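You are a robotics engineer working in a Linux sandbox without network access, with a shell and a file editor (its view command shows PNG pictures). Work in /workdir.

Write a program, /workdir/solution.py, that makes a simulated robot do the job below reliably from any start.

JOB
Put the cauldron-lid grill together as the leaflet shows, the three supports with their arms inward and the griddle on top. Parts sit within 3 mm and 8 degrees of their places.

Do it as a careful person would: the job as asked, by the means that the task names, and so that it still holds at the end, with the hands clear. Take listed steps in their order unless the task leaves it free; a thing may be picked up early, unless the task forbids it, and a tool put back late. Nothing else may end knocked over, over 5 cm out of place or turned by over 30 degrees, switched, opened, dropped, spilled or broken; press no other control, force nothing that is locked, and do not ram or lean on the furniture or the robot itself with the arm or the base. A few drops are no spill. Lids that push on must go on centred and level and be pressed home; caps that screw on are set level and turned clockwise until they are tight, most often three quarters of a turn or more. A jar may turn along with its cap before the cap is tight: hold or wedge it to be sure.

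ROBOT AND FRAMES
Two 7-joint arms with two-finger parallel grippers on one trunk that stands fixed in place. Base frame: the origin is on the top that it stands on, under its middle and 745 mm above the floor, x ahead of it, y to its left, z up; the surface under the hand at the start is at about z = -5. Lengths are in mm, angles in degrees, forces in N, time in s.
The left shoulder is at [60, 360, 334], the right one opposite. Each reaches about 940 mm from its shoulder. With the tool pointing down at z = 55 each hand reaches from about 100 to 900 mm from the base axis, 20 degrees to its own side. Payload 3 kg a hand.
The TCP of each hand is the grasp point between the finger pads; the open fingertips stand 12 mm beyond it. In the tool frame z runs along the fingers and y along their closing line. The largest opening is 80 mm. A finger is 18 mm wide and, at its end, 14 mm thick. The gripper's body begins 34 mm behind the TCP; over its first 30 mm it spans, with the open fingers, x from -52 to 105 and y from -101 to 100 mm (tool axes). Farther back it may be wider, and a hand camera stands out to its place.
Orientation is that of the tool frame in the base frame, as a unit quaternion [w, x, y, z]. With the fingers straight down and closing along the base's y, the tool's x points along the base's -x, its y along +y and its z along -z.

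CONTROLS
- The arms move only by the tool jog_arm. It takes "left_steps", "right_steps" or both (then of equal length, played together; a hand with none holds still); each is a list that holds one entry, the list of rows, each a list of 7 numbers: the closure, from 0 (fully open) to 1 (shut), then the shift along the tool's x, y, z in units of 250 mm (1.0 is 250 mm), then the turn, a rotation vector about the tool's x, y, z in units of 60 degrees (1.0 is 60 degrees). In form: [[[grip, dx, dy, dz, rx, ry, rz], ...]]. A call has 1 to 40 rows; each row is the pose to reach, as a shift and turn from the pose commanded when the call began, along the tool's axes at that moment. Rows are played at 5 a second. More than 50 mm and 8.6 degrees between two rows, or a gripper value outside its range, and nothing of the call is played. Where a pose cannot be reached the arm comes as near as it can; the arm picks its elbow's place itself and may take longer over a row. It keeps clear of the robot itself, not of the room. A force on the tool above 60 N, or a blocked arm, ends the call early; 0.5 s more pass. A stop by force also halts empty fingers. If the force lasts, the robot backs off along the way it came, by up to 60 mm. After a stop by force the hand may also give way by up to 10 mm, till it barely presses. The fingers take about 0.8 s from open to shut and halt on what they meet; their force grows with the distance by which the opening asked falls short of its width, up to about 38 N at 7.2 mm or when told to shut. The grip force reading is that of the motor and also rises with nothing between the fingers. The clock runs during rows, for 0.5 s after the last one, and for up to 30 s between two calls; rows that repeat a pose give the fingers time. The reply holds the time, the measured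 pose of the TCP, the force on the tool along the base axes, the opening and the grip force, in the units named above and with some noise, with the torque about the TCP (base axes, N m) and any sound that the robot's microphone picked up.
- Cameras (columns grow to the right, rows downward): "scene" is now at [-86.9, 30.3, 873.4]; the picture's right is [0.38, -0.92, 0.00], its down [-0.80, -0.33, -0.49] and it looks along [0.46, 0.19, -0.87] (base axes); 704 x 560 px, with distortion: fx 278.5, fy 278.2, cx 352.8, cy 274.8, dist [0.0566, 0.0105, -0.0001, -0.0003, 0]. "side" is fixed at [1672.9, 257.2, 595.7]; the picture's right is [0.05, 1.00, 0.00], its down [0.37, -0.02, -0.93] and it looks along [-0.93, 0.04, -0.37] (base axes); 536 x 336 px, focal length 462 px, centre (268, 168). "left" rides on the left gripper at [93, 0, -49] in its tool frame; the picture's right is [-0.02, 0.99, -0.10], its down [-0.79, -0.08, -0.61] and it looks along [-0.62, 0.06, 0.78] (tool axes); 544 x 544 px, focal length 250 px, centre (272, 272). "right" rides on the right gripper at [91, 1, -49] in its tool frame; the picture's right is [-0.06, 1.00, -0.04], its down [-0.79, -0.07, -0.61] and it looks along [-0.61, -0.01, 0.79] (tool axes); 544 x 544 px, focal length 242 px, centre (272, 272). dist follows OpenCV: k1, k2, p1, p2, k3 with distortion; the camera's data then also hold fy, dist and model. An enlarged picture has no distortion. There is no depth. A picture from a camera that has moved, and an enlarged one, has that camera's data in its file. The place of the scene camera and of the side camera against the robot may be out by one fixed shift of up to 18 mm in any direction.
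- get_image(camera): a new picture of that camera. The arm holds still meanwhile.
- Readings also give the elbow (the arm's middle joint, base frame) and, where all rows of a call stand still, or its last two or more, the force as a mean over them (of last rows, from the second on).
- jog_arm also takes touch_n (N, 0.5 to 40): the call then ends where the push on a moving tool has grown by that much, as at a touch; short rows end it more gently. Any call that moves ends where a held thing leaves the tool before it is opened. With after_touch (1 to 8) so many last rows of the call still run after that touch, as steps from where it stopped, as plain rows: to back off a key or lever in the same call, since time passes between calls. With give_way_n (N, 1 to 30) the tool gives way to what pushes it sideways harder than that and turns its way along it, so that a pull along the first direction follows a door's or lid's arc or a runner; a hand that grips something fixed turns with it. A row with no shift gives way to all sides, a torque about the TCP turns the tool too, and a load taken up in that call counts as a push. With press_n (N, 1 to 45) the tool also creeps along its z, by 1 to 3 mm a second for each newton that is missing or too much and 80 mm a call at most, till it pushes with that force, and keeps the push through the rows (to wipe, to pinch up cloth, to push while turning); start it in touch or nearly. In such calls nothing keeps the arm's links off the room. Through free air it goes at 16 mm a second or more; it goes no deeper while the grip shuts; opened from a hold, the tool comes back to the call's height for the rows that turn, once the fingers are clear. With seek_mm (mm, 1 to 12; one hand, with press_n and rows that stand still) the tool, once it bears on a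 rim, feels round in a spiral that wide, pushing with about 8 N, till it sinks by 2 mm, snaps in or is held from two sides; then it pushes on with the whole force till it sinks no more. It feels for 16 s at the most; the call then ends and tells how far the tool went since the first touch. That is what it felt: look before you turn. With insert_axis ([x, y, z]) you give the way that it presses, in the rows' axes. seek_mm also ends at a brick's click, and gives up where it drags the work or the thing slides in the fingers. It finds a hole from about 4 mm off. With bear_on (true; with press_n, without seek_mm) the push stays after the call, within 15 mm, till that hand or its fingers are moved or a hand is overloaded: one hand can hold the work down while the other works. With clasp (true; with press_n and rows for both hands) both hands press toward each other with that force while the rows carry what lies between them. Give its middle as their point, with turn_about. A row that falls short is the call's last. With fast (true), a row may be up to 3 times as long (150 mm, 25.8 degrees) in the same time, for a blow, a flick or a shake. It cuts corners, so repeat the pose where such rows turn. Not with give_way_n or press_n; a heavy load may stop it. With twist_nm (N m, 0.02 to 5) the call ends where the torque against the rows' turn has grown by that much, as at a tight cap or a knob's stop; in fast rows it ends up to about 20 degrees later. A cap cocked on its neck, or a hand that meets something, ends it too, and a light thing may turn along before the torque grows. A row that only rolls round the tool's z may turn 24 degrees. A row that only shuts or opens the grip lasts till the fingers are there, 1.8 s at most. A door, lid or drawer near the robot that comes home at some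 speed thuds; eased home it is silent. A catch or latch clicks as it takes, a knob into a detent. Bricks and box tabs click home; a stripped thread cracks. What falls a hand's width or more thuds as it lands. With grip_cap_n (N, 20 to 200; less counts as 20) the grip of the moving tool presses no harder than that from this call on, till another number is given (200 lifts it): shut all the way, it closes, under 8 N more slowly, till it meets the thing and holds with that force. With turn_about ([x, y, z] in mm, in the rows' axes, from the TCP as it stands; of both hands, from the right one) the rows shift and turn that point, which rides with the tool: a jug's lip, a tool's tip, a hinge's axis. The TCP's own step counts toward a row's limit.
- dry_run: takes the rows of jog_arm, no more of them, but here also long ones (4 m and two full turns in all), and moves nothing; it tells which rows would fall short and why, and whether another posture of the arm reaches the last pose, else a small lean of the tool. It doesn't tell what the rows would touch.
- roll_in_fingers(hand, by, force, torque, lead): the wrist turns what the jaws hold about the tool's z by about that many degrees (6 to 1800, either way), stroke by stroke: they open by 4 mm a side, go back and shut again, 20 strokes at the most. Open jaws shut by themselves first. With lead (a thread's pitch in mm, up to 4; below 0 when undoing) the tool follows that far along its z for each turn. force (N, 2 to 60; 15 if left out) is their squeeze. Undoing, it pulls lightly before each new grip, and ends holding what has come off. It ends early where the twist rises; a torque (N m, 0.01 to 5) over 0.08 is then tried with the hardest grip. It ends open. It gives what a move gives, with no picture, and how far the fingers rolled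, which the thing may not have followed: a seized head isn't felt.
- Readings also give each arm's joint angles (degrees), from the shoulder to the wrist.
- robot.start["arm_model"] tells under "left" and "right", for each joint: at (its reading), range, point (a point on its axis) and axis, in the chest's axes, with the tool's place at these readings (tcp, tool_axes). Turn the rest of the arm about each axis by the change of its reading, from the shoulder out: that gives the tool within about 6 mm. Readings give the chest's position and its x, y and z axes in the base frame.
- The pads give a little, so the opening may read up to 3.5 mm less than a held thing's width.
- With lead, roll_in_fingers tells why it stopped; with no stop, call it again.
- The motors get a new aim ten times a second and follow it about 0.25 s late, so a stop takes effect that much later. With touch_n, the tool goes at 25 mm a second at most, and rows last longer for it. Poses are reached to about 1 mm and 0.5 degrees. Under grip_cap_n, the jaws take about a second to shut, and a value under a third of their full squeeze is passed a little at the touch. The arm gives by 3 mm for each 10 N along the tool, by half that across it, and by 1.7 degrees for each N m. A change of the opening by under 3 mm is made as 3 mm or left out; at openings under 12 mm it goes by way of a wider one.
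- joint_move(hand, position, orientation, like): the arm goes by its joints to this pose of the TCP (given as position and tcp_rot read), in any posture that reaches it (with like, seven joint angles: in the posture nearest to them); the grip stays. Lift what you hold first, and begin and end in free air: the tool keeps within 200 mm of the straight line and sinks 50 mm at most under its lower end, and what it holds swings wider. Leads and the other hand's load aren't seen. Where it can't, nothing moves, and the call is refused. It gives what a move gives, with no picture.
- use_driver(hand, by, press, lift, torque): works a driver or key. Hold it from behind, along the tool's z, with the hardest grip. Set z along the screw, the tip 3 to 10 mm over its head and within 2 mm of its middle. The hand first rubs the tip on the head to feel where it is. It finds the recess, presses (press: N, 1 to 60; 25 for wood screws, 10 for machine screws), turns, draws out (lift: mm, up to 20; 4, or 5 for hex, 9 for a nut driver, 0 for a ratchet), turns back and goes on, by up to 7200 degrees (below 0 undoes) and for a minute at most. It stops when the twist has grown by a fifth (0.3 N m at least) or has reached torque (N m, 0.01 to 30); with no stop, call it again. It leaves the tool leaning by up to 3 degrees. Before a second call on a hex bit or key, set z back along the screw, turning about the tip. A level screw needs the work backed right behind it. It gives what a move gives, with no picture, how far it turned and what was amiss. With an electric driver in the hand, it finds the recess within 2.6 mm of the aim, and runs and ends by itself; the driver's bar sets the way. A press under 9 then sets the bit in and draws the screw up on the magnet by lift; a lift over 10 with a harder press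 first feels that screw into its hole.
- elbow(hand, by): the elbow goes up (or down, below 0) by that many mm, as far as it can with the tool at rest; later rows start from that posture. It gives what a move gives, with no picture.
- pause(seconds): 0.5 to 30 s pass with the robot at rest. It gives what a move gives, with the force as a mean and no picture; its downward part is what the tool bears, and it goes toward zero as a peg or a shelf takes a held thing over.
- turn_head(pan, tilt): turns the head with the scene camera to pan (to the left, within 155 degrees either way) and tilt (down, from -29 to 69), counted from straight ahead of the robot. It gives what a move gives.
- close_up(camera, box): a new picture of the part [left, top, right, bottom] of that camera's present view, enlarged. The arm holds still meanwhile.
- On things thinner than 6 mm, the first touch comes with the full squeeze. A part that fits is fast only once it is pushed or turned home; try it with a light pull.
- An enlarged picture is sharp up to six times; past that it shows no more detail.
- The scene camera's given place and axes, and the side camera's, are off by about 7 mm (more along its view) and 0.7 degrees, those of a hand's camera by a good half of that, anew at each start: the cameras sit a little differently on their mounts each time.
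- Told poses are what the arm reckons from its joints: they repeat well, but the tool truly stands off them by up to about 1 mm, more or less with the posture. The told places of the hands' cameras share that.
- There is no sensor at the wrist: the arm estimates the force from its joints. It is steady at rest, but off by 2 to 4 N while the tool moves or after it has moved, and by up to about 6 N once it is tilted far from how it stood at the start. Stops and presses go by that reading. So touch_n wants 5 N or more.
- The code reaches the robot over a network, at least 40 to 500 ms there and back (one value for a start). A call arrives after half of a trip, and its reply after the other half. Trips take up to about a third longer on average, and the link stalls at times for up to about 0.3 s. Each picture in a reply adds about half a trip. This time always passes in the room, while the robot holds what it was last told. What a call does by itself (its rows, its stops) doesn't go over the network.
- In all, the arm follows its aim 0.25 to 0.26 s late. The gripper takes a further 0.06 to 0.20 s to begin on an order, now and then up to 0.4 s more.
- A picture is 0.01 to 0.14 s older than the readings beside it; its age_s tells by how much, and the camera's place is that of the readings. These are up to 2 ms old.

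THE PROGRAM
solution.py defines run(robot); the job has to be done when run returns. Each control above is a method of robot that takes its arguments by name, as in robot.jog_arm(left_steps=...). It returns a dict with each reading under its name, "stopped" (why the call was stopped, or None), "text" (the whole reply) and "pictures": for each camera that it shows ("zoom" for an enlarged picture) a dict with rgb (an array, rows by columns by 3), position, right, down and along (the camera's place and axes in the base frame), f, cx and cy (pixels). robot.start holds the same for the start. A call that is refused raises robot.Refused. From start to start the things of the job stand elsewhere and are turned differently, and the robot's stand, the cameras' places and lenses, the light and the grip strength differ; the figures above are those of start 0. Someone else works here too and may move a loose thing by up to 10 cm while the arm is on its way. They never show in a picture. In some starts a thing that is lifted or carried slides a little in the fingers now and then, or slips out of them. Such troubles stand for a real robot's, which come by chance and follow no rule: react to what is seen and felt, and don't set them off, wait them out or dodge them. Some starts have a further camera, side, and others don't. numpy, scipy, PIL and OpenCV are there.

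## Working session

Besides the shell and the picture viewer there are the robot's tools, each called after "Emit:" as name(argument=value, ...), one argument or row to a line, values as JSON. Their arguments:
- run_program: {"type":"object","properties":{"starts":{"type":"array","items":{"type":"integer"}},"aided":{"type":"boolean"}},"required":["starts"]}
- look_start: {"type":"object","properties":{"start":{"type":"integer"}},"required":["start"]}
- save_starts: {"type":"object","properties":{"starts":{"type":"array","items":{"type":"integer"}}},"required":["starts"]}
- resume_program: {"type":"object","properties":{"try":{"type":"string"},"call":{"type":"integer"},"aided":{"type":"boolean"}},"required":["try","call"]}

Start 0 reads:
t: 0.0
left_position: [402.9, 538.0, 276.8]
left_tcp_rot: [0.001, 0.0, 1.0, 0.0]
left_ft_force: [0.0, 0.0, 0.0]
left_wrist_torque: [0.0, 0.0, 0.0]
left_finger_gap: 80.0
left_finger_force: 0.1
left_joint angles: [-29.3, -24.3, 1.9, 152.4, 1.0, 51.8, -28.2]
left_elbow: [13.0, 331.1, 655.9]
right_position: [653.6, 4.1, 327.1]
right_tcp_rot: [0.0, 0.0, 1.0, 0.0]
right_ft_force: [0.0, 0.0, 0.0]
right_wrist_torque: [0.0, 0.0, 0.0]
right_finger_gap: 80.0
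right_finger_force: 0.0
right_joint angles: [27.9, 27.3, 4.7, 81.2, -2.3, 71.6, 32.8]
right_elbow: [250.0, -251.8, 577.1]
chest position: [-0.0, -0.1, 334.0]
chest axes: [[1.0, 0.0, 0.0], [0.0, 1.0, 0.0], [0.0, 0.0, 1.0]]
head pan, tilt: [22.5, 60.4]
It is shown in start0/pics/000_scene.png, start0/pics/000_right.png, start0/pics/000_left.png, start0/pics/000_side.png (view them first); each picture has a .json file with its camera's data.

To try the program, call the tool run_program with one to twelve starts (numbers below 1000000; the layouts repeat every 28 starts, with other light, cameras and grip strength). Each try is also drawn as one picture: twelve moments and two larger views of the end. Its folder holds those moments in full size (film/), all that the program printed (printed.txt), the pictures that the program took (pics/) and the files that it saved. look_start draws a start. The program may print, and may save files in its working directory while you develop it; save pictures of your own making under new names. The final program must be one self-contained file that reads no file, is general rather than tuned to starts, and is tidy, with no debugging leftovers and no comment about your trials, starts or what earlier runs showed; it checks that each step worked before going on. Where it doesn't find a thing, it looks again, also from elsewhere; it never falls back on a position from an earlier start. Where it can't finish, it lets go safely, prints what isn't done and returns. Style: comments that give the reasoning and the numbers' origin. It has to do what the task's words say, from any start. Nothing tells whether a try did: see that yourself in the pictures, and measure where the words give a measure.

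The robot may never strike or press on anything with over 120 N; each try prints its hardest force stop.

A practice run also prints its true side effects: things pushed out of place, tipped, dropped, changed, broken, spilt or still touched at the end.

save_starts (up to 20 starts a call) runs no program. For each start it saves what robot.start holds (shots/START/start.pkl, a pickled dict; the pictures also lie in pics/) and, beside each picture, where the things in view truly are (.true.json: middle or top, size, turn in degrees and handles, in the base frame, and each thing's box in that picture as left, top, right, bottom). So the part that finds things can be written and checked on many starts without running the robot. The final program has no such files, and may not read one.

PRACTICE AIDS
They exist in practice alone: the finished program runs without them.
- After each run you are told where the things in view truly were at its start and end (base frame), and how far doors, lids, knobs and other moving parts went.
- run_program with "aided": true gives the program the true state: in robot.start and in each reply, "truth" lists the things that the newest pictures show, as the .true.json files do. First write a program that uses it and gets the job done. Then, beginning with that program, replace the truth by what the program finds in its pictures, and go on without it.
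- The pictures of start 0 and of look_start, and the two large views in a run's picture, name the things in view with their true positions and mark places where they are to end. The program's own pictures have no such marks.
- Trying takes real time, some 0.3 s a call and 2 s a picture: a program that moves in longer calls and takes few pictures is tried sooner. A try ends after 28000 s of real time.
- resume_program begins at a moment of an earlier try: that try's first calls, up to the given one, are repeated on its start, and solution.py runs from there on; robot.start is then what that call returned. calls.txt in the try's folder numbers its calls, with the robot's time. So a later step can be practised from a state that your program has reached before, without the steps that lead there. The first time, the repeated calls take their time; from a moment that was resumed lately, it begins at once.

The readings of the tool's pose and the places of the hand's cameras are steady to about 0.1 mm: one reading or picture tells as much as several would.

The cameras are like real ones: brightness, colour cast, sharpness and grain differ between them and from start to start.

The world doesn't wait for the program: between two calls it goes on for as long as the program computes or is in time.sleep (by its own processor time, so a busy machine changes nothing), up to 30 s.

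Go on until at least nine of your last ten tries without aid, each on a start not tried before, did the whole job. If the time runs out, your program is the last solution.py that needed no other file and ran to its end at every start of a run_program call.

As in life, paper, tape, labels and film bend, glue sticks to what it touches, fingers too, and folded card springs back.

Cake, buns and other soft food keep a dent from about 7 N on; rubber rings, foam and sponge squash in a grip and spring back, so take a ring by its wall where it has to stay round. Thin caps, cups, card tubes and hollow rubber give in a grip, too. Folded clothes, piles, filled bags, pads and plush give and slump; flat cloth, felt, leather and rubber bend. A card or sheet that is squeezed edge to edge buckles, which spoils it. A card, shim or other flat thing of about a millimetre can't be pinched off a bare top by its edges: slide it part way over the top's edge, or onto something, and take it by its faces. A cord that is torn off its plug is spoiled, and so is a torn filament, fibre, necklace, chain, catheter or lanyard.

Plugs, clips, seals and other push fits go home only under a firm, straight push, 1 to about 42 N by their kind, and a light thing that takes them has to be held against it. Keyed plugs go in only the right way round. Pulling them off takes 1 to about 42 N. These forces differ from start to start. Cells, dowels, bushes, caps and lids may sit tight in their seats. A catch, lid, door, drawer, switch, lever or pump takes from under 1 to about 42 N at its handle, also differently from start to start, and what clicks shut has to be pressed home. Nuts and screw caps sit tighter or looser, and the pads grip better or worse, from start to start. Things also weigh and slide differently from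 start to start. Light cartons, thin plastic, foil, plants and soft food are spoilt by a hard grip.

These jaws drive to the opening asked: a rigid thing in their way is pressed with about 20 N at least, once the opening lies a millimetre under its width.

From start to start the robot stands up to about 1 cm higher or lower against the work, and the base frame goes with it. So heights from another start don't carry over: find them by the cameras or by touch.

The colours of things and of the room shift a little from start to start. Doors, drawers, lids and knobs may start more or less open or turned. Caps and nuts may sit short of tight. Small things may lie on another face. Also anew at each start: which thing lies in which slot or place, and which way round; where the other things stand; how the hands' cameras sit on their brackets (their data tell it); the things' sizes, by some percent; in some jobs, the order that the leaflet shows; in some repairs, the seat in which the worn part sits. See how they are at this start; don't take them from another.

```bash
cd /workdir; ls -laR . | head -50; cat start0/pics/*.json; nproc; free -g; python3 -c "import cv2, scipy, numpy; print(cv2.__version__, scipy.__version__, numpy.__version__)"
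```

```text
.:
total 16
drwxr-xr-x  4 agent agent 4096 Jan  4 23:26 .
drwxr-xr-x 22 root  root  4096 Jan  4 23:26 ..
drwxr-xr-x  2 agent agent 4096 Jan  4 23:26 pics
drwxr-xr-x  3 agent agent 4096 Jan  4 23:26 start0

./pics:
total 8
drwxr-xr-x 2 agent agent 4096 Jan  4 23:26 .
drwxr-xr-x 4 agent agent 4096 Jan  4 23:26 ..

./start0:
total 12
drwxr-xr-x 3 agent agent 4096 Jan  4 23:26 .
drwxr-xr-x 4 agent agent 4096 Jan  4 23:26 ..
drwxr-xr-x 2 agent agent 4096 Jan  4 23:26 pics

./start0/pics:
total 1744
drwxr-xr-x 2 agent agent   4096 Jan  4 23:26 .
drwxr-xr-x 3 agent agent   4096 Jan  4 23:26 ..
-rw-r--r-- 1 agent agent    194 Jan  1  1970 000_left.json
-rw-r--r-- 1 agent agent 390722 Jan  1  1970 000_left.png
-rw-r--r-- 1 agent agent    193 Jan  1  1970 000_right.json
-rw-r--r-- 1 agent agent 437965 Jan  1  1970 000_right.png
-rw-r--r-- 1 agent agent    271 Jan  1  1970 000_scene.json
-rw-r--r-- 1 agent agent 628854 Jan  1  1970 000_scene.png
-rw-r--r-- 1 agent agent    192 Jan  1  1970 000_side.json
-rw-r--r-- 1 agent agent 295935 Jan  1  1970 000_side.png
{"position": [310.7, 539.0, 327.1], "right": [0.021, 0.9949, 0.0986], "down": [0.7848, -0.0776, 0.6149], "along": [0.6195, 0.0645, -0.7824], "f": 250.0, "cx": 272.0, "cy": 272.0, "age_s": 0.051}{"position": [561.3, 5.9, 376.2], "right": [0.0633, 0.9973, 0.0359], "down": [0.7897, -0.072, 0.6093], "along": [0.6103, -0.0102, -0.7921], "f": 241.5, "cx": 272.0, "cy": 272.0, "age_s": 0.037}{"position": [-86.9, 30.3, 873.4], "right": [0.3829, -0.9238, 0.0], "down": [-0.803, -0.3328, -0.4944], "along": [0.4568, 0.1893, -0.8692], "f": 278.5, "cx": 352.8, "cy": 274.8, "fy": 278.2, "dist": [0.0566, 0.0105, -0.0001, -0.0003, 0], "model": "radial", "age_s": 0.04}{"position": [1672.9, 257.2, 595.7], "right": [0.046, 0.9989, 0.0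], "down": [0.3656, -0.0168, -0.9306], "along": [-0.9296, 0.0428, -0.366], "f": 461.6, "cx": 268.0, "cy": 168.0, "age_s": 0.04}2
               total        used        free      shared  buff/cache   available
Mem:               3           0           3           0           0           3
Swap:              0           0           0
4.12.0 1.16.1 2.3.5
```

View /workdir/start0/pics/000_scene.png

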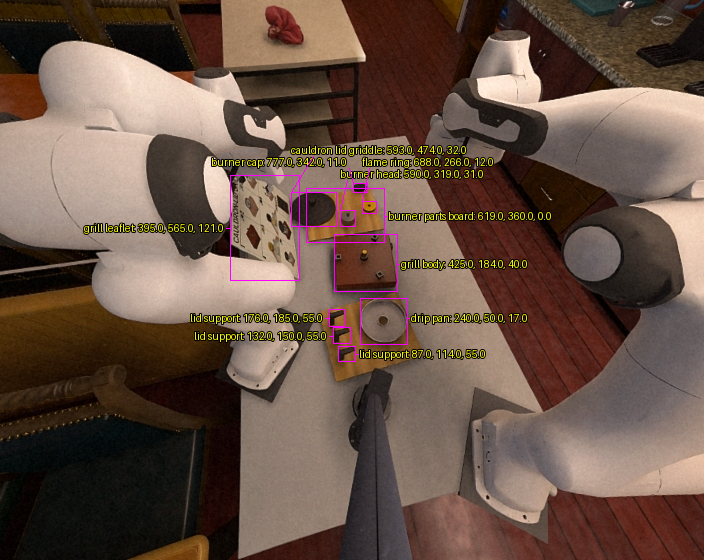

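View /workdir/start0/pics/000_right.png

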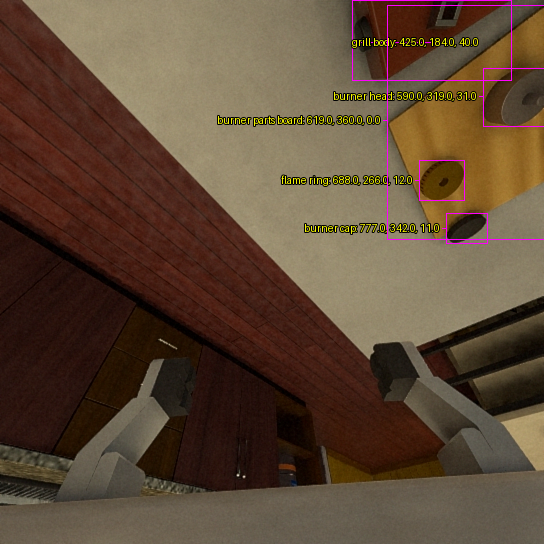

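View /workdir/start0/pics/000_left.png

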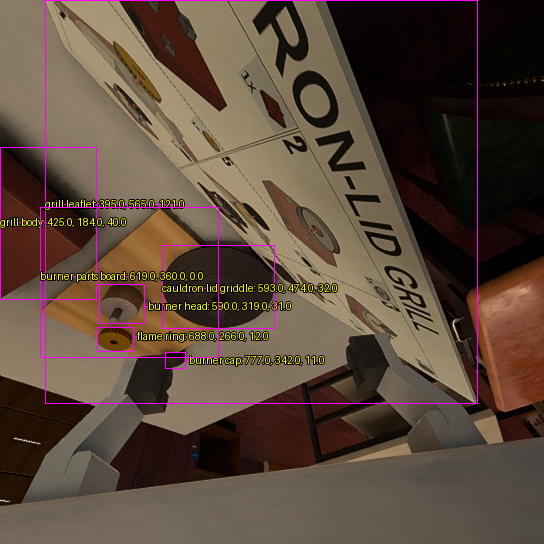

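View /workdir/start0/pics/000_side.png

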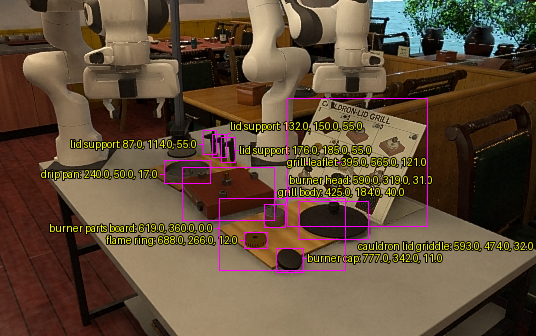

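Emit:
save_starts(
  starts=[0,1,2,3,4,5,6,7,8,9,10,11,12,13,14,15,16,17,18,19],
)

```text
shots/0: start.pkl, pics/000_scene.true.json, pics/000_right.true.json, pics/000_left.true.json, pics/000_side.true.json
shots/1: start.pkl, pics/000_scene.true.json, pics/000_right.true.json, pics/000_left.true.json, pics/000_side.true.json
shots/2: start.pkl, pics/000_scene.true.json, pics/000_right.true.json, pics/000_left.true.json, pics/000_side.true.json
shots/3: start.pkl, pics/000_scene.true.json, pics/000_right.true.json, pics/000_left.true.json, pics/000_side.true.json
shots/4: start.pkl, pics/000_scene.true.json, pics/000_right.true.json, pics/000_left.true.json, pics/000_side.true.json
shots/5: start.pkl, pics/000_scene.true.json, pics/000_right.true.json, pics/000_left.true.json, pics/000_side.true.json
shots/6: start.pkl, pics/000_scene.true.json, pics/000_right.true.json, pics/000_left.true.json, pics/000_side.true.json
shots/7: start.pkl, pics/000_scene.true.json, pics/000_right.true.json, pics/000_left.true.json, pics/000_side.true.json
shots/8: start.pkl, pics/000_scene.true.json, pics/000_right.true.json, pics/000_left.true.json, pics/000_side.true.json
shots/9: start.pkl, pics/000_scene.true.json, pics/000_right.true.json, pics/000_left.true.json, pics/000_side.true.json
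shots/10: start.pkl, pics/000_scene.true.json, pics/000_right.true.json, pics/000_left.true.json, pics/000_side.true.json
shots/11: start.pkl, pics/000_scene.true.json, pics/000_right.true.json, pics/000_left.true.json, pics/000_side.true.json
shots/12: start.pkl, pics/000_scene.true.json, pics/000_right.true.json, pics/000_left.true.json, pics/000_side.true.json
shots/13: start.pkl, pics/000_scene.true.json, pics/000_right.true.json, pics/000_left.true.json, pics/000_side.true.json
shots/14: start.pkl, pics/000_scene.true.json, pics/000_right.true.json, pics/000_left.true.json, pics/000_side.true.json
shots/15: start.pkl, pics/000_scene.true.json, pics/000_right.true.json, pics/000_left.true.json, pics/000_side.true.json
shots/16: start.pkl, pics/000_scene.true.json, pics/000_right.true.json, pics/000_left.true.json, pics/000_side.true.json
shots/17: start.pkl, pics/000_scene.true.json, pics/000_right.true.json, pics/000_left.true.json, pics/000_side.true.json
shots/18: start.pkl, pics/000_scene.true.json, pics/000_right.true.json, pics/000_left.true.json, pics/000_side.true.json
shots/19: start.pkl, pics/000_scene.true.json, pics/000_right.true.json, pics/000_left.true.json, pics/000_side.true.json
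```

Emit:
save_starts(
  starts=[20,21,22,23,24,25,26,27,28,29,30,31],
)

```text
shots/20: start.pkl, pics/000_scene.true.json, pics/000_right.true.json, pics/000_left.true.json, pics/000_side.true.json
shots/21: start.pkl, pics/000_scene.true.json, pics/000_right.true.json, pics/000_left.true.json, pics/000_side.true.json
shots/22: start.pkl, pics/000_scene.true.json, pics/000_right.true.json, pics/000_left.true.json, pics/000_side.true.json
shots/23: start.pkl, pics/000_scene.true.json, pics/000_right.true.json, pics/000_left.true.json, pics/000_side.true.json
shots/24: start.pkl, pics/000_scene.true.json, pics/000_right.true.json, pics/000_left.true.json, pics/000_side.true.json
shots/25: start.pkl, pics/000_scene.true.json, pics/000_right.true.json, pics/000_left.true.json, pics/000_side.true.json
shots/26: start.pkl, pics/000_scene.true.json, pics/000_right.true.json, pics/000_left.true.json, pics/000_side.true.json
shots/27: start.pkl, pics/000_scene.true.json, pics/000_right.true.json, pics/000_left.true.json, pics/000_side.true.json
shots/28: start.pkl, pics/000_scene.true.json, pics/000_right.true.json, pics/000_left.true.json, pics/000_side.true.json
shots/29: start.pkl, pics/000_scene.true.json, pics/000_right.true.json, pics/000_left.true.json, pics/000_side.true.json
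shots/30: start.pkl, pics/000_scene.true.json, pics/000_right.true.json, pics/000_left.true.json, pics/000_side.true.json
shots/31: start.pkl, pics/000_scene.true.json, pics/000_right.true.json, pics/000_left.true.json, pics/000_side.true.json
```

```bash
cd /workdir; ls shots/0 shots/0/pics; python3 -m json.tool shots/0/pics/000_scene.true.json | tr -d ' \n' | sed 's/},/},\n/g'; python3 -c "
import pickle
s=pickle.load(open('shots/0/start.pkl','rb'))
for k,v in s.items():
    if k=='pictures':
        for c,p in v.items(): print(c,{a:(b if a!='rgb' else b.shape) for a,b in p.items()})
    else: print(k,v)
"
```

```text
shots/0:
pics
start.pkl

shots/0/pics:
000_left.json
000_left.png
000_left.true.json
000_right.json
000_right.png
000_right.true.json
000_scene.json
000_scene.png
000_scene.true.json
000_side.json
000_side.png
000_side.true.json
{"time_s":0.0,"things":[{"name":"grillbody","centre":[425.0,184.0,40.0],"size":[206.0,214.0,90.0],"yaw":26.0,"tilt":0,"foot_top_z":[-5.0,85.0],"box":[334,234,397,291]},
{"name":"drippan","centre":[240.0,50.0,17.0],"size":[148.0,145.0,23.0],"yaw":-163.0,"tilt":0,"foot_top_z":[6.0,28.0],"box":[360,298,407,344]},
{"name":"burnerhead","centre":[590.0,319.0,31.0],"size":[56.0,56.0,52.0],"yaw":-103.0,"tilt":0,"foot_top_z":[5.0,57.0],"box":[340,210,355,226]},
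{"name":"flamering","centre":[688.0,266.0,12.0],"size":[56.0,56.0,13.0],"yaw":143.0,"tilt":0,"foot_top_z":[5.0,19.0],"box":[362,201,376,213]},
{"name":"burnercap","centre":[777.0,342.0,11.0],"size":[59.0,59.0,14.0],"yaw":14.0,"tilt":19,"foot_top_z":[-8.0,30.0],"box":[353,183,367,192]},
{"name":"lidsupport","centre":[87.0,114.0,55.0],"size":[45.0,12.0,101.0],"yaw":128.0,"tilt":3,"foot_top_z":[4.0,107.0],"box":[338,346,355,361]},
{"name":"lidsupport","centre":[132.0,150.0,55.0],"size":[45.0,12.0,101.0],"yaw":128.0,"tilt":3,"foot_top_z":[4.0,107.0],"box":[333,327,350,343]},
{"name":"lidsupport","centre":[176.0,185.0,55.0],"size":[45.0,12.0,101.0],"yaw":128.0,"tilt":3,"foot_top_z":[4.0,107.0],"box":[329,309,344,326]},
{"name":"cauldronlidgriddle","centre":[593.0,474.0,32.0],"size":[184.0,184.0,54.0],"yaw":85.0,"tilt":0,"foot_top_z":[5.0,59.0],"box":[291,192,336,226]},
{"name":"grillleaflet","centre":[395.0,565.0,121.0],"size":[399.0,183.0,252.0],"yaw":34.0,"tilt":0,"foot_top_z":[-5.0,248.0],"box":[230,175,299,280]},
{"name":"burnerpartsboard","centre":[619.0,360.0,0.0],"size":[230.0,299.0,10.0],"yaw":34.0,"tilt":0,"foot_top_z":[-5.0,5.0],"box":[306,188,384,242]}]}stopped None
text t: 0.0
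left_position: [402.9, 538.0, 276.8]
left_tcp_rot: [0.001, 0.0, 1.0, 0.0]
left_ft_force: [0.0, 0.0, 0.0]
left_wrist_torque: [0.0, 0.0, 0.0]
left_finger_gap: 80.0
left_finger_force: 0.1
left_joint angles: [-29.3, -24.3, 1.9, 152.4, 1.0, 51.8, -28.2]
left_elbow: [13.0, 331.1, 655.9]
right_position: [653.6, 4.1, 327.1]
right_tcp_rot: [0.0, 0.0, 1.0, 0.0]
right_ft_force: [0.0, 0.0, 0.0]
right_wrist_torque: [0.0, 0.0, 0.0]
right_finger_gap: 80.0
right_finger_force: 0.0
right_joint angles: [27.9, 27.3, 4.7, 81.2, -2.3, 71.6, 32.8]
right_elbow: [250.0, -251.8, 577.1]
chest position: [-0.0, -0.1, 334.0]
chest axes: [[1.0, 0.0, 0.0], [0.0, 1.0, 0.0], [0.0, 0.0, 1.0]]
head pan, tilt: [22.5, 60.4]
t 0.0
left_position [402.9, 538.0, 276.8]
left_tcp_rot [0.001, 0.0, 1.0, 0.0]
left_ft_force [0.0, 0.0, 0.0]
left_wrist_torque [0.0, 0.0, 0.0]
left_finger_gap 80.0
left_finger_force 0.1
left_joint angles [-29.3, -24.3, 1.9, 152.4, 1.0, 51.8, -28.2]
left_elbow [13.0, 331.1, 655.9]
right_position [653.6, 4.1, 327.1]
right_tcp_rot [0.0, 0.0, 1.0, 0.0]
right_ft_force [0.0, 0.0, 0.0]
right_wrist_torque [0.0, 0.0, 0.0]
right_finger_gap 80.0
right_finger_force 0.0
right_joint angles [27.9, 27.3, 4.7, 81.2, -2.3, 71.6, 32.8]
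right_elbow [250.0, -251.8, 577.1]
chest position [-0.0, -0.1, 334.0]
chest axes [[1.0, 0.0, 0.0], [0.0, 1.0, 0.0], [0.0, 0.0, 1.0]]
head pan, tilt [22.5, 60.4]
scene {'position': array([-86.9,  30.3, 873.4]), 'right': array([ 0.3829, -0.9238,  0.    ]), 'down': array([-0.803 , -0.3328, -0.4944]), 'along': array([ 0.4568,  0.1893, -0.8692]), 'f': 278.5, 'cx': 352.8, 'cy': 274.8, 'fy': 278.2, 'dist': array([ 0.0566,  0.0105, -0.0001, -0.0003,  0.    ]), 'model': 'radial', 'age_s': 0.04, 'rgb': (560, 704, 3)}
right {'position': array([561.3,   5.9, 376.2]), 'right': array([0.0633, 0.9973, 0.0359]), 'down': array([ 0.7897, -0.072 ,  0.6093]), 'along': array([ 0.6103, -0.0102, -0.7921]), 'f': 241.5, 'cx': 272.0, 'cy': 272.0, 'age_s': 0.037, 'rgb': (544, 544, 3)}
left {'position': array([310.7, 539. , 327.1]), 'right': array([0.021 , 0.9949, 0.0986]), 'down': array([ 0.7848, -0.0776,  0.6149]), 'along': array([ 0.6195,  0.0645, -0.7824]), 'f': 250.0, 'cx': 272.0, 'cy': 272.0, 'age_s': 0.051, 'rgb': (544, 544, 3)}
side {'position': array([1672.9,  257.2,  595.7]), 'right': array([0.046 , 0.9989, 0.    ]), 'down': array([ 0.3656, -0.0168, -0.9306]), 'along': array([-0.9296,  0.0428, -0.366 ]), 'f': 461.6, 'cx': 268.0, 'cy': 168.0, 'age_s': 0.04, 'rgb': (336, 536, 3)}
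arm_model {'left': {'at': [-29.35, -24.34, 1.9, 152.43, 0.99, 51.81, -28.24], 'range': [[-164.0, 164.0], [-99.0, 99.0], [-164.0, 164.0], [6.0, 174.0], [-164.0, 164.0], [-33.0, 179.0], [-209.0, 119.0]], 'point': [[60.0, 360.0, 0.0], [60.0, 360.0, 0.0], [-53.5, 296.2, 288.0], [13.3, 330.6, 321.9], [325.1, 496.4, 149.9], [325.1, 496.4, 149.9], [402.8, 538.1, 43.0]], 'axis': [[0.0, 0.0, -1.0], [-0.4901, 0.8717, 0.0], [0.3592, 0.202, -0.9111], [-0.4635, 0.886, 0.0137], [-0.6933, -0.3722, 0.6171], [-0.473, 0.8811, 0.0], [-0.0013, -0.0007, 1.0]], 'slides': [False, False, False, False, False, False, False], 'tcp': [402.9, 538.1, -57.0], 'tool_axes': [[-1.0, 0.0002, -0.0013], [0.0002, 1.0, 0.0007], [0.0013, 0.0007, -1.0]]}, 'right': {'at': [27.88, 27.31, 4.71, 81.19, -2.27, 71.59, 32.78], 'range': [[-164.0, 164.0], [-99.0, 99.0], [-164.0, 164.0], [6.0, 174.0], [-164.0, 164.0], [-33.0, 179.0], [-209.0, 119.0]], 'point': [[60.0, -360.0, 0.0], [60.0, -360.0, 0.0], [188.2, -292.2, 280.8], [249.6, -252.1, 243.1], [579.6, -43.4, 200.1], [579.6, -43.4, 200.1], [653.5, 4.2, 93.1]], 'axis': [[0.0, 0.0, 1.0], [-0.4676, 0.884, 0.0], [0.4056, 0.2145, 0.8885], [-0.5305, 0.8469, 0.0377], [0.7977, 0.5137, -0.3157], [-0.5414, 0.8408, 0.0001], [0.0, 0.0001, -1.0]], 'slides': [False, False, False, False, False, False, False], 'tcp': [653.5, 4.2, -6.9], 'tool_axes': [[-1.0, 0.0, 0.0], [0.0, 1.0, 0.0001], [0.0, 0.0001, -1.0]]}}
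```

```bash
cd /workdir; mkdir -p dev; cat > dev/summ.py <<'E'
import json,pickle,glob,numpy as np
for s in range(32):
    st=pickle.load(open(f'shots/{s}/start.pkl','rb'))
    T={}
    for f in glob.glob(f'shots/{s}/pics/*.true.json'):
        for t in json.load(open(f))['things']:
            T[(t['name'],tuple(t['centre']))]=t
    print('==',s,list(st['pictures']),'L',st['left_position'],'R',st['right_position'],st['head pan, tilt'],st['pictures']['scene']['position'],st['pictures']['scene']['rgb'].shape,st['pictures']['scene']['f'], st['pictures']['left']['rgb'].shape, st['pictures']['left']['f'])
    for k in sorted(T):
        t=T[k]; print('   ',t['name'].ljust(22),t['centre'],t['size'],t['yaw'],t['tilt'],t['foot_top_z'], {a:b for a,b in t.items() if a not in ('name','centre','size','yaw','tilt','foot_top_z','box')} or '')
E
python3 dev/summ.py > dev/summ.txt; head -75 dev/summ.txt; grep == dev/summ.txt
```

```text
== 0 ['scene', 'right', 'left', 'side'] L [402.9, 538.0, 276.8] R [653.6, 4.1, 327.1] [22.5, 60.4] [-86.9  30.3 873.4] (560, 704, 3) 278.5 (544, 544, 3) 250.0
    burner cap             [777.0, 342.0, 11.0] [59.0, 59.0, 14.0] 14.0 19 [-8.0, 30.0] 
    burner head            [590.0, 319.0, 31.0] [56.0, 56.0, 52.0] -103.0 0 [5.0, 57.0] 
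    burner parts board     [619.0, 360.0, 0.0] [230.0, 299.0, 10.0] 34.0 0 [-5.0, 5.0] 
    cauldron lid griddle   [593.0, 474.0, 32.0] [184.0, 184.0, 54.0] 85.0 0 [5.0, 59.0] 
    drip pan               [240.0, 50.0, 17.0] [148.0, 145.0, 23.0] -163.0 0 [6.0, 28.0] 
    flame ring             [688.0, 266.0, 12.0] [56.0, 56.0, 13.0] 143.0 0 [5.0, 19.0] 
    grill body             [425.0, 184.0, 40.0] [206.0, 214.0, 90.0] 26.0 0 [-5.0, 85.0] 
    grill leaflet          [395.0, 565.0, 121.0] [399.0, 183.0, 252.0] 34.0 0 [-5.0, 248.0] 
    lid support            [87.0, 114.0, 55.0] [45.0, 12.0, 101.0] 128.0 3 [4.0, 107.0] 
    lid support            [132.0, 150.0, 55.0] [45.0, 12.0, 101.0] 128.0 3 [4.0, 107.0] 
    lid support            [176.0, 185.0, 55.0] [45.0, 12.0, 101.0] 128.0 3 [4.0, 107.0] 
== 1 ['scene', 'right', 'left', 'side'] L [460.5, 490.2, 314.9] R [578.3, 53.7, 293.0] [20.7, 62.2] [-88.7  27.  870.9] (560, 704, 3) 336.5 (544, 544, 3) 237.8
    burner cap             [465.0, 369.0, 11.0] [56.0, 56.0, 13.0] 65.0 0 [4.0, 17.0] 
    burner head            [651.0, 257.0, 29.0] [53.0, 53.0, 49.0] -95.0 0 [4.0, 53.0] 
    burner parts board     [605.0, 353.0, -1.0] [258.0, 282.0, 10.0] 43.0 0 [-6.0, 4.0] 
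    cauldron lid griddle   [580.0, 428.0, 30.0] [174.0, 174.0, 51.0] -23.0 0 [4.0, 55.0] 
    drip pan               [217.0, -18.0, 14.0] [140.0, 137.0, 21.0] 55.0 0 [3.0, 25.0] 
    flame ring             [732.0, 369.0, 11.0] [53.0, 53.0, 13.0] 112.0 0 [4.0, 17.0] 
    grill body             [437.0, 155.0, 36.0] [195.0, 203.0, 85.0] 132.0 0 [-6.0, 79.0] 
    grill leaflet          [389.0, 578.0, 122.0] [408.0, 187.0, 258.0] 38.0 0 [-6.0, 251.0] 
    lid support            [109.0, 57.0, 51.0] [43.0, 12.0, 96.0] 132.0 3 [2.0, 100.0] 
    lid support            [149.0, 93.0, 51.0] [43.0, 12.0, 96.0] 132.0 3 [2.0, 100.0] 
    lid support            [188.0, 130.0, 51.0] [43.0, 12.0, 96.0] 132.0 3 [2.0, 100.0] 
== 2 ['scene', 'right', 'left', 'side'] L [500.6, 347.1, 372.6] R [562.2, -172.9, 317.1] [1.1, 60.1] [-80.5   1.6 873.7] (560, 704, 3) 286.9 (544, 544, 3) 251.7
    burner cap             [758.0, 30.0, 14.0] [60.0, 60.0, 14.0] 136.0 0 [7.0, 21.0] 
    burner head            [683.0, 7.0, 33.0] [56.0, 56.0, 52.0] 37.0 0 [7.0, 60.0] 
    cauldron lid griddle   [744.0, 222.0, 34.0] [186.0, 186.0, 54.0] 30.0 0 [7.0, 62.0] 
    drip pan               [242.0, -8.0, 19.0] [151.0, 147.0, 23.0] 173.0 0 [7.0, 30.0] 
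    flame ring             [859.0, 114.0, 14.0] [56.0, 56.0, 14.0] 78.0 0 [7.0, 21.0] 
    grill body             [499.0, -9.0, 42.0] [209.0, 218.0, 91.0] -161.0 0 [-3.0, 88.0] 
    grill leaflet          [656.0, 434.0, 124.0] [405.0, 186.0, 256.0] 12.0 0 [-3.0, 252.0] 
    lid support            [167.0, 160.0, 57.0] [46.0, 13.0, 102.0] 92.0 4 [5.0, 110.0] 
    lid support            [224.0, 162.0, 57.0] [46.0, 13.0, 102.0] 92.0 4 [5.0, 110.0] 
    lid support            [282.0, 164.0, 57.0] [46.0, 13.0, 102.0] 92.0 4 [5.0, 110.0] 
== 3 ['scene', 'right', 'left', 'side'] L [398.6, 467.9, 270.6] R [555.6, 60.0, 359.2] [18.7, 61.0] [-86.   25.  872.4] (560, 704, 3) 318.5 (544, 544, 3) 261.0
    burner cap             [695.0, 267.0, 12.0] [59.0, 59.0, 14.0] -147.0 0 [5.0, 19.0] 
    burner head            [593.0, 190.0, 31.0] [56.0, 56.0, 52.0] 2.0 0 [5.0, 57.0] 
    burner parts board     [646.0, 325.0, 0.0] [249.0, 264.0, 10.0] 29.0 0 [-5.0, 5.0] 
    cauldron lid griddle   [684.0, 426.0, 32.0] [185.0, 185.0, 54.0] -179.0 0 [5.0, 59.0] 
    drip pan               [254.0, -55.0, 17.0] [150.0, 146.0, 23.0] 14.0 0 [6.0, 28.0] 
    flame ring             [501.0, 350.0, 12.0] [56.0, 56.0, 14.0] 74.0 0 [5.0, 19.0] 
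    grill body             [427.0, 157.0, 40.0] [208.0, 217.0, 91.0] 30.0 0 [-5.0, 86.0] 
    grill leaflet          [450.0, 546.0, 124.0] [407.0, 187.0, 257.0] 31.0 0 [-5.0, 252.0] 
    lid support            [104.0, 108.0, 56.0] [46.0, 13.0, 102.0] 122.0 3 [4.0, 108.0] 
    lid support            [153.0, 138.0, 56.0] [46.0, 13.0, 102.0] 122.0 4 [3.0, 108.0] 
    lid support            [201.0, 168.0, 56.0] [46.0, 13.0, 102.0] 122.0 3 [4.0, 108.0] 
== 4 ['scene', 'right', 'left', 'side'] L [558.0, 42.0, 336.7] R [406.9, -330.8, 296.4] [-17.6, 60.6] [-84.9 -23.8 873.1] (560, 704, 3) 327.9 (544, 544, 3) 254.2
    burner cap             [815.0, -301.0, 9.0] [61.0, 61.0, 15.0] -9.0 0 [2.0, 17.0] 
    burner head            [628.0, -279.0, 29.0] [58.0, 58.0, 54.0] -54.0 0 [2.0, 56.0] 
    burner parts board     [721.0, -173.0, -3.0] [241.0, 268.0, 10.0] -11.0 0 [-7.0, 2.0] 
    cauldron lid griddle   [828.0, -131.0, 30.0] [192.0, 192.0, 56.0] 50.0 0 [2.0, 58.0] 
    drip pan               [181.0, -127.0, 15.0] [155.0, 151.0, 24.0] -50.0 0 [3.0, 27.0] 
    flame ring             [714.0, -258.0, 9.0] [58.0, 58.0, 14.0] 30.0 0 [2.0, 16.0] 
    grill body             [473.0, -114.0, 39.0] [216.0, 224.0, 94.0] -11.0 0 [-7.0, 86.0] 
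    grill leaflet          [762.0, 133.0, 127.0] [426.0, 195.0, 269.0] -14.0 0 [-7.0, 261.0] 
    lid support            [179.0, 65.0, 55.0] [47.0, 13.0, 106.0] 74.0 4 [1.0, 110.0] 
    lid support            [236.0, 49.0, 55.0] [47.0, 13.0, 106.0] 74.0 4 [1.0, 110.0] 
    lid support            [293.0, 33.0, 55.0] [47.0, 13.0, 106.0] 74.0 4 [1.0, 110.0] 
== 5 ['scene', 'right', 'left', 'side'] L [395.2, 533.4, 332.4] R [606.2, 76.9, 313.3] [14.9, 59.3] [-81.8  20.9 875. ] (560, 704, 3) 362.2 (544, 544, 3) 285.3
    burner cap             [757.0, 341.0, 7.0] [53.0, 53.0, 12.0] 99.0 0 [1.0, 13.0] 
    burner head            [615.0, 260.0, 24.0] [50.0, 50.0, 46.0] 38.0 0 [1.0, 47.0] 
    burner parts board     [635.0, 374.0, -4.0] [259.0, 285.0, 9.0] 32.0 0 [-8.0, 1.0] 
    cauldron lid griddle   [689.0, 476.0, 25.0] [164.0, 164.0, 48.0] 4.0 0 [1.0, 49.0] 
    drip pan               [324.0, -61.0, 11.0] [133.0, 130.0, 20.0] -104.0 0 [1.0, 21.0] 
    flame ring             [712.0, 285.0, 7.0] [50.0, 50.0, 12.0] -63.0 0 [1.0, 13.0] 
    grill body             [426.0, 173.0, 32.0] [185.0, 192.0, 80.0] 32.0 0 [-8.0, 72.0] 
    grill leaflet          [468.0, 591.0, 117.0] [398.0, 183.0, 252.0] 37.0 0 [-8.0, 243.0] 
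    lid support            [153.0, 63.0, 46.0] [41.0, 11.0, 90.0] 121.0 3 [-1.0, 92.0] 
    lid support            [196.0, 89.0, 46.0] [41.0, 11.0, 90.0] 121.0 3 [-1.0, 92.0] 
    lid support            [240.0, 115.0, 45.0] [41.0, 11.0, 90.0] 121.0 3 [-1.0, 92.0] 
== 6 ['scene', 'right', 'left', 'side'] L [516.0, 283.5, 255.1] R [513.9, -61.6, 340.8] [4.1, 58.1] [-77.6   6.  876.6] (560, 704, 3) 338.5 (544, 544, 3) 241.4
    burner cap             [707.0, 134.0, 12.0] [58.0, 58.0, 14.0] 46.0 0 [5.0, 19.0] 
    burner head            [751.0, 55.0, 31.0] [55.0, 55.0, 51.0] -87.0 0 [5.0, 56.0] 
    burner parts board     [803.0, 166.0, 0.0] [233.0, 282.0, 11.0] 8.0 0 [-5.0, 5.0] 
== 0 ['scene', 'right', 'left', 'side'] L [402.9, 538.0, 276.8] R [653.6, 4.1, 327.1] [22.5, 60.4] [-86.9  30.3 873.4] (560, 704, 3) 278.5 (544, 544, 3) 250.0
== 1 ['scene', 'right', 'left', 'side'] L [460.5, 490.2, 314.9] R [578.3, 53.7, 293.0] [20.7, 62.2] [-88.7  27.  870.9] (560, 704, 3) 336.5 (544, 544, 3) 237.8
== 2 ['scene', 'right', 'left', 'side'] L [500.6, 347.1, 372.6] R [562.2, -172.9, 317.1] [1.1, 60.1] [-80.5   1.6 873.7] (560, 704, 3) 286.9 (544, 544, 3) 251.7
== 3 ['scene', 'right', 'left', 'side'] L [398.6, 467.9, 270.6] R [555.6, 60.0, 359.2] [18.7, 61.0] [-86.   25.  872.4] (560, 704, 3) 318.5 (544, 544, 3) 261.0
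== 4 ['scene', 'right', 'left', 'side'] L [558.0, 42.0, 336.7] R [406.9, -330.8, 296.4] [-17.6, 60.6] [-84.9 -23.8 873.1] (560, 704, 3) 327.9 (544, 544, 3) 254.2
== 5 ['scene', 'right', 'left', 'side'] L [395.2, 533.4, 332.4] R [606.2, 76.9, 313.3] [14.9, 59.3] [-81.8  20.9 875. ] (560, 704, 3) 362.2 (544, 544, 3) 285.3
== 6 ['scene', 'right', 'left', 'side'] L [516.0, 283.5, 255.1] R [513.9, -61.6, 340.8] [4.1, 58.1] [-77.6   6.  876.6] (560, 704, 3) 338.5 (544, 544, 3) 241.4
== 7 ['scene', 'right', 'left', 'side'] L [560.9, -69.0, 292.8] R [417.1, -527.0, 273.8] [-37.6, 68.0] [-107.1  -40.7  863.7] (560, 704, 3) 288.9 (544, 544, 3) 245.2
== 8 ['scene', 'right', 'left', 'side'] L [448.8, 500.0, 314.3] R [641.6, 76.1, 259.9] [19.9, 62.3] [-88.4  25.9 870.7] (560, 704, 3) 316.9 (544, 544, 3) 261.4
== 9 ['scene', 'right', 'left', 'side'] L [565.3, 74.4, 263.0] R [460.8, -317.3, 329.3] [-27.3, 59.8] [-88.9 -36.6 874.1] (560, 704, 3) 277.8 (544, 544, 3) 239.2
== 10 ['scene', 'right', 'left', 'side'] L [479.4, -72.4, 347.4] R [426.4, -485.4, 292.0] [-24.5, 62.4] [-90.8 -31.6 870.7] (560, 704, 3) 324.8 (544, 544, 3) 241.5
== 11 ['scene', 'right', 'left', 'side'] L [534.8, 148.8, 291.6] R [509.2, -335.1, 338.2] [-6.5, 59.5] [-80.1  -9.2 874.5] (560, 704, 3) 298.7 (544, 544, 3) 267.1
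== 12 ['scene', 'right', 'left', 'side'] L [524.6, -22.3, 309.5] R [459.8, -496.8, 325.8] [-25.1, 62.3] [-91.1 -32.2 870.7] (560, 704, 3) 355.6 (544, 544, 3) 267.8
== 13 ['scene', 'right', 'left', 'side'] L [447.5, 500.8, 318.1] R [520.3, 21.7, 345.5] [27.2, 54.6] [-82.1  40.2 881.8] (560, 704, 3) 309.1 (544, 544, 3) 285.3
== 14 ['scene', 'right', 'left', 'side'] L [572.1, -56.5, 287.2] R [427.6, -529.3, 310.0] [-15.3, 63.0] [-87.6 -19.9 869.9] (560, 704, 3) 353.6 (544, 544, 3) 232.6
== 15 ['scene', 'right', 'left', 'side'] L [398.0, 462.7, 371.0] R [593.1, -44.0, 269.3] [12.1, 60.2] [-82.4  16.5 873.6] (560, 704, 3) 289.2 (544, 544, 3) 227.9
== 16 ['scene', 'right', 'left', 'side'] L [389.7, 472.4, 280.9] R [600.3, 18.9, 356.3] [16.0, 63.4] [-88.5  20.5 869.4] (560, 704, 3) 349.7 (544, 544, 3) 247.4
== 17 ['scene', 'right', 'left', 'side'] L [485.1, 475.1, 330.3] R [618.2, -109.9, 356.3] [7.4, 61.4] [-83.1  10.  872. ] (560, 704, 3) 276.1 (544, 544, 3) 284.1
== 18 ['scene', 'right', 'left', 'side'] L [523.8, 272.4, 265.2] R [603.2, -130.9, 306.9] [6.1, 61.0] [-82.3   8.3 872.5] (560, 704, 3) 311.7 (544, 544, 3) 270.9
== 19 ['scene', 'right', 'left', 'side'] L [481.3, 379.5, 337.1] R [598.6, -123.7, 332.0] [11.3, 57.8] [-78.5  16.2 877. ] (560, 704, 3) 315.3 (544, 544, 3) 255.2
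== 20 ['scene', 'right', 'left', 'side'] L [327.4, 463.6, 344.5] R [604.7, 8.6, 284.3] [16.6, 60.4] [-84.1  22.6 873.4] (560, 704, 3) 293.1 (544, 544, 3) 242.5
== 21 ['scene', 'right', 'left', 'side'] L [438.6, 508.8, 265.6] R [530.5, -18.9, 311.6] [7.6, 60.6] [-81.8  10.4 873.1] (560, 704, 3) 371.0 (544, 544, 3) 270.2
== 22 ['scene', 'right', 'left', 'side'] L [478.9, 364.9, 323.4] R [655.2, -136.2, 304.5] [2.0, 59.8] [-80.    2.7 874.2] (560, 704, 3) 297.2 (544, 544, 3) 238.0
== 23 ['scene', 'right', 'left', 'side'] L [428.4, 284.4, 342.4] R [691.7, -76.7, 297.5] [4.7, 58.7] [-78.5   6.7 875.8] (560, 704, 3) 276.5 (544, 544, 3) 249.0
== 24 ['scene', 'right', 'left', 'side'] L [468.3, 380.3, 297.2] R [619.3, -82.9, 300.3] [7.5, 60.6] [-81.9  10.4 873. ] (560, 704, 3) 310.3 (544, 544, 3) 233.1
== 25 ['scene', 'right', 'left', 'side'] L [428.6, 517.2, 339.1] R [558.1, 42.0, 320.2] [19.4, 61.6] [-87.2  25.7 871.7] (560, 704, 3) 266.0 (544, 544, 3) 267.4
== 26 ['scene', 'right', 'left', 'side'] L [568.4, -26.6, 274.1] R [417.0, -480.3, 369.9] [-13.9, 63.4] [-87.8 -18.  869.4] (560, 704, 3) 328.2 (544, 544, 3) 249.7
== 27 ['scene', 'right', 'left', 'side'] L [450.6, 498.0, 322.6] R [525.8, -43.0, 356.4] [11.3, 58.7] [-79.8  16.  875.7] (560, 704, 3) 268.2 (544, 544, 3) 237.1
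== 28 ['scene', 'right', 'left', 'side'] L [446.8, 495.1, 375.3] R [481.6, 61.6, 372.0] [14.0, 61.6] [-85.1  18.6 871.7] (560, 704, 3) 280.6 (544, 544, 3) 242.8
== 29 ['scene', 'right', 'left', 'side'] L [398.8, 546.1, 299.1] R [483.7, 36.6, 296.6] [17.8, 62.0] [-87.   23.4 871.2] (560, 704, 3) 324.2 (544, 544, 3) 262.9
== 30 ['scene', 'right', 'left', 'side'] L [485.7, 303.1, 336.0] R [595.9, -235.7, 376.8] [0.1, 60.4] [-80.9   0.  873.3] (560, 704, 3) 345.9 (544, 544, 3) 256.5
== 31 ['scene', 'right', 'left', 'side'] L [405.0, 535.5, 295.7] R [595.9, -1.3, 327.0] [6.6, 62.7] [-84.9   8.7 870.3] (560, 704, 3) 308.5 (544, 544, 3) 266.9
```

```bash
cd /workdir; cat > dev/mont.py <<'E'
import sys,cv2,numpy as np
def mont(files,out,cols,w=None):
    ims=[cv2.imread(f) if isinstance(f,str) else f for f in files]
    if w: ims=[cv2.resize(i,(w,int(i.shape[0]*w/i.shape[1])),interpolation=cv2.INTER_AREA if w<i.shape[1] else cv2.INTER_CUBIC) for i in ims]
    H=max(i.shape[0] for i in ims);W=max(i.shape[1] for i in ims)
    rows=(len(ims)+cols-1)//cols
    M=np.zeros((rows*H,cols*W,3),np.uint8)
    for k,i in enumerate(ims):
        M[k//cols*H:k//cols*H+i.shape[0],k%cols*W:k%cols*W+i.shape[1]]=i
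    cv2.imwrite(out,M)
if __name__=='__main__':
    mont(sys.argv[4:],sys.argv[1],int(sys.argv[2]),int(sys.argv[3]) or None)
E
python3 dev/mont.py dev/m.png 3 620 shots/{1,2,3,4,5,6}/pics/000_scene.png
```

```text
(no output)
```

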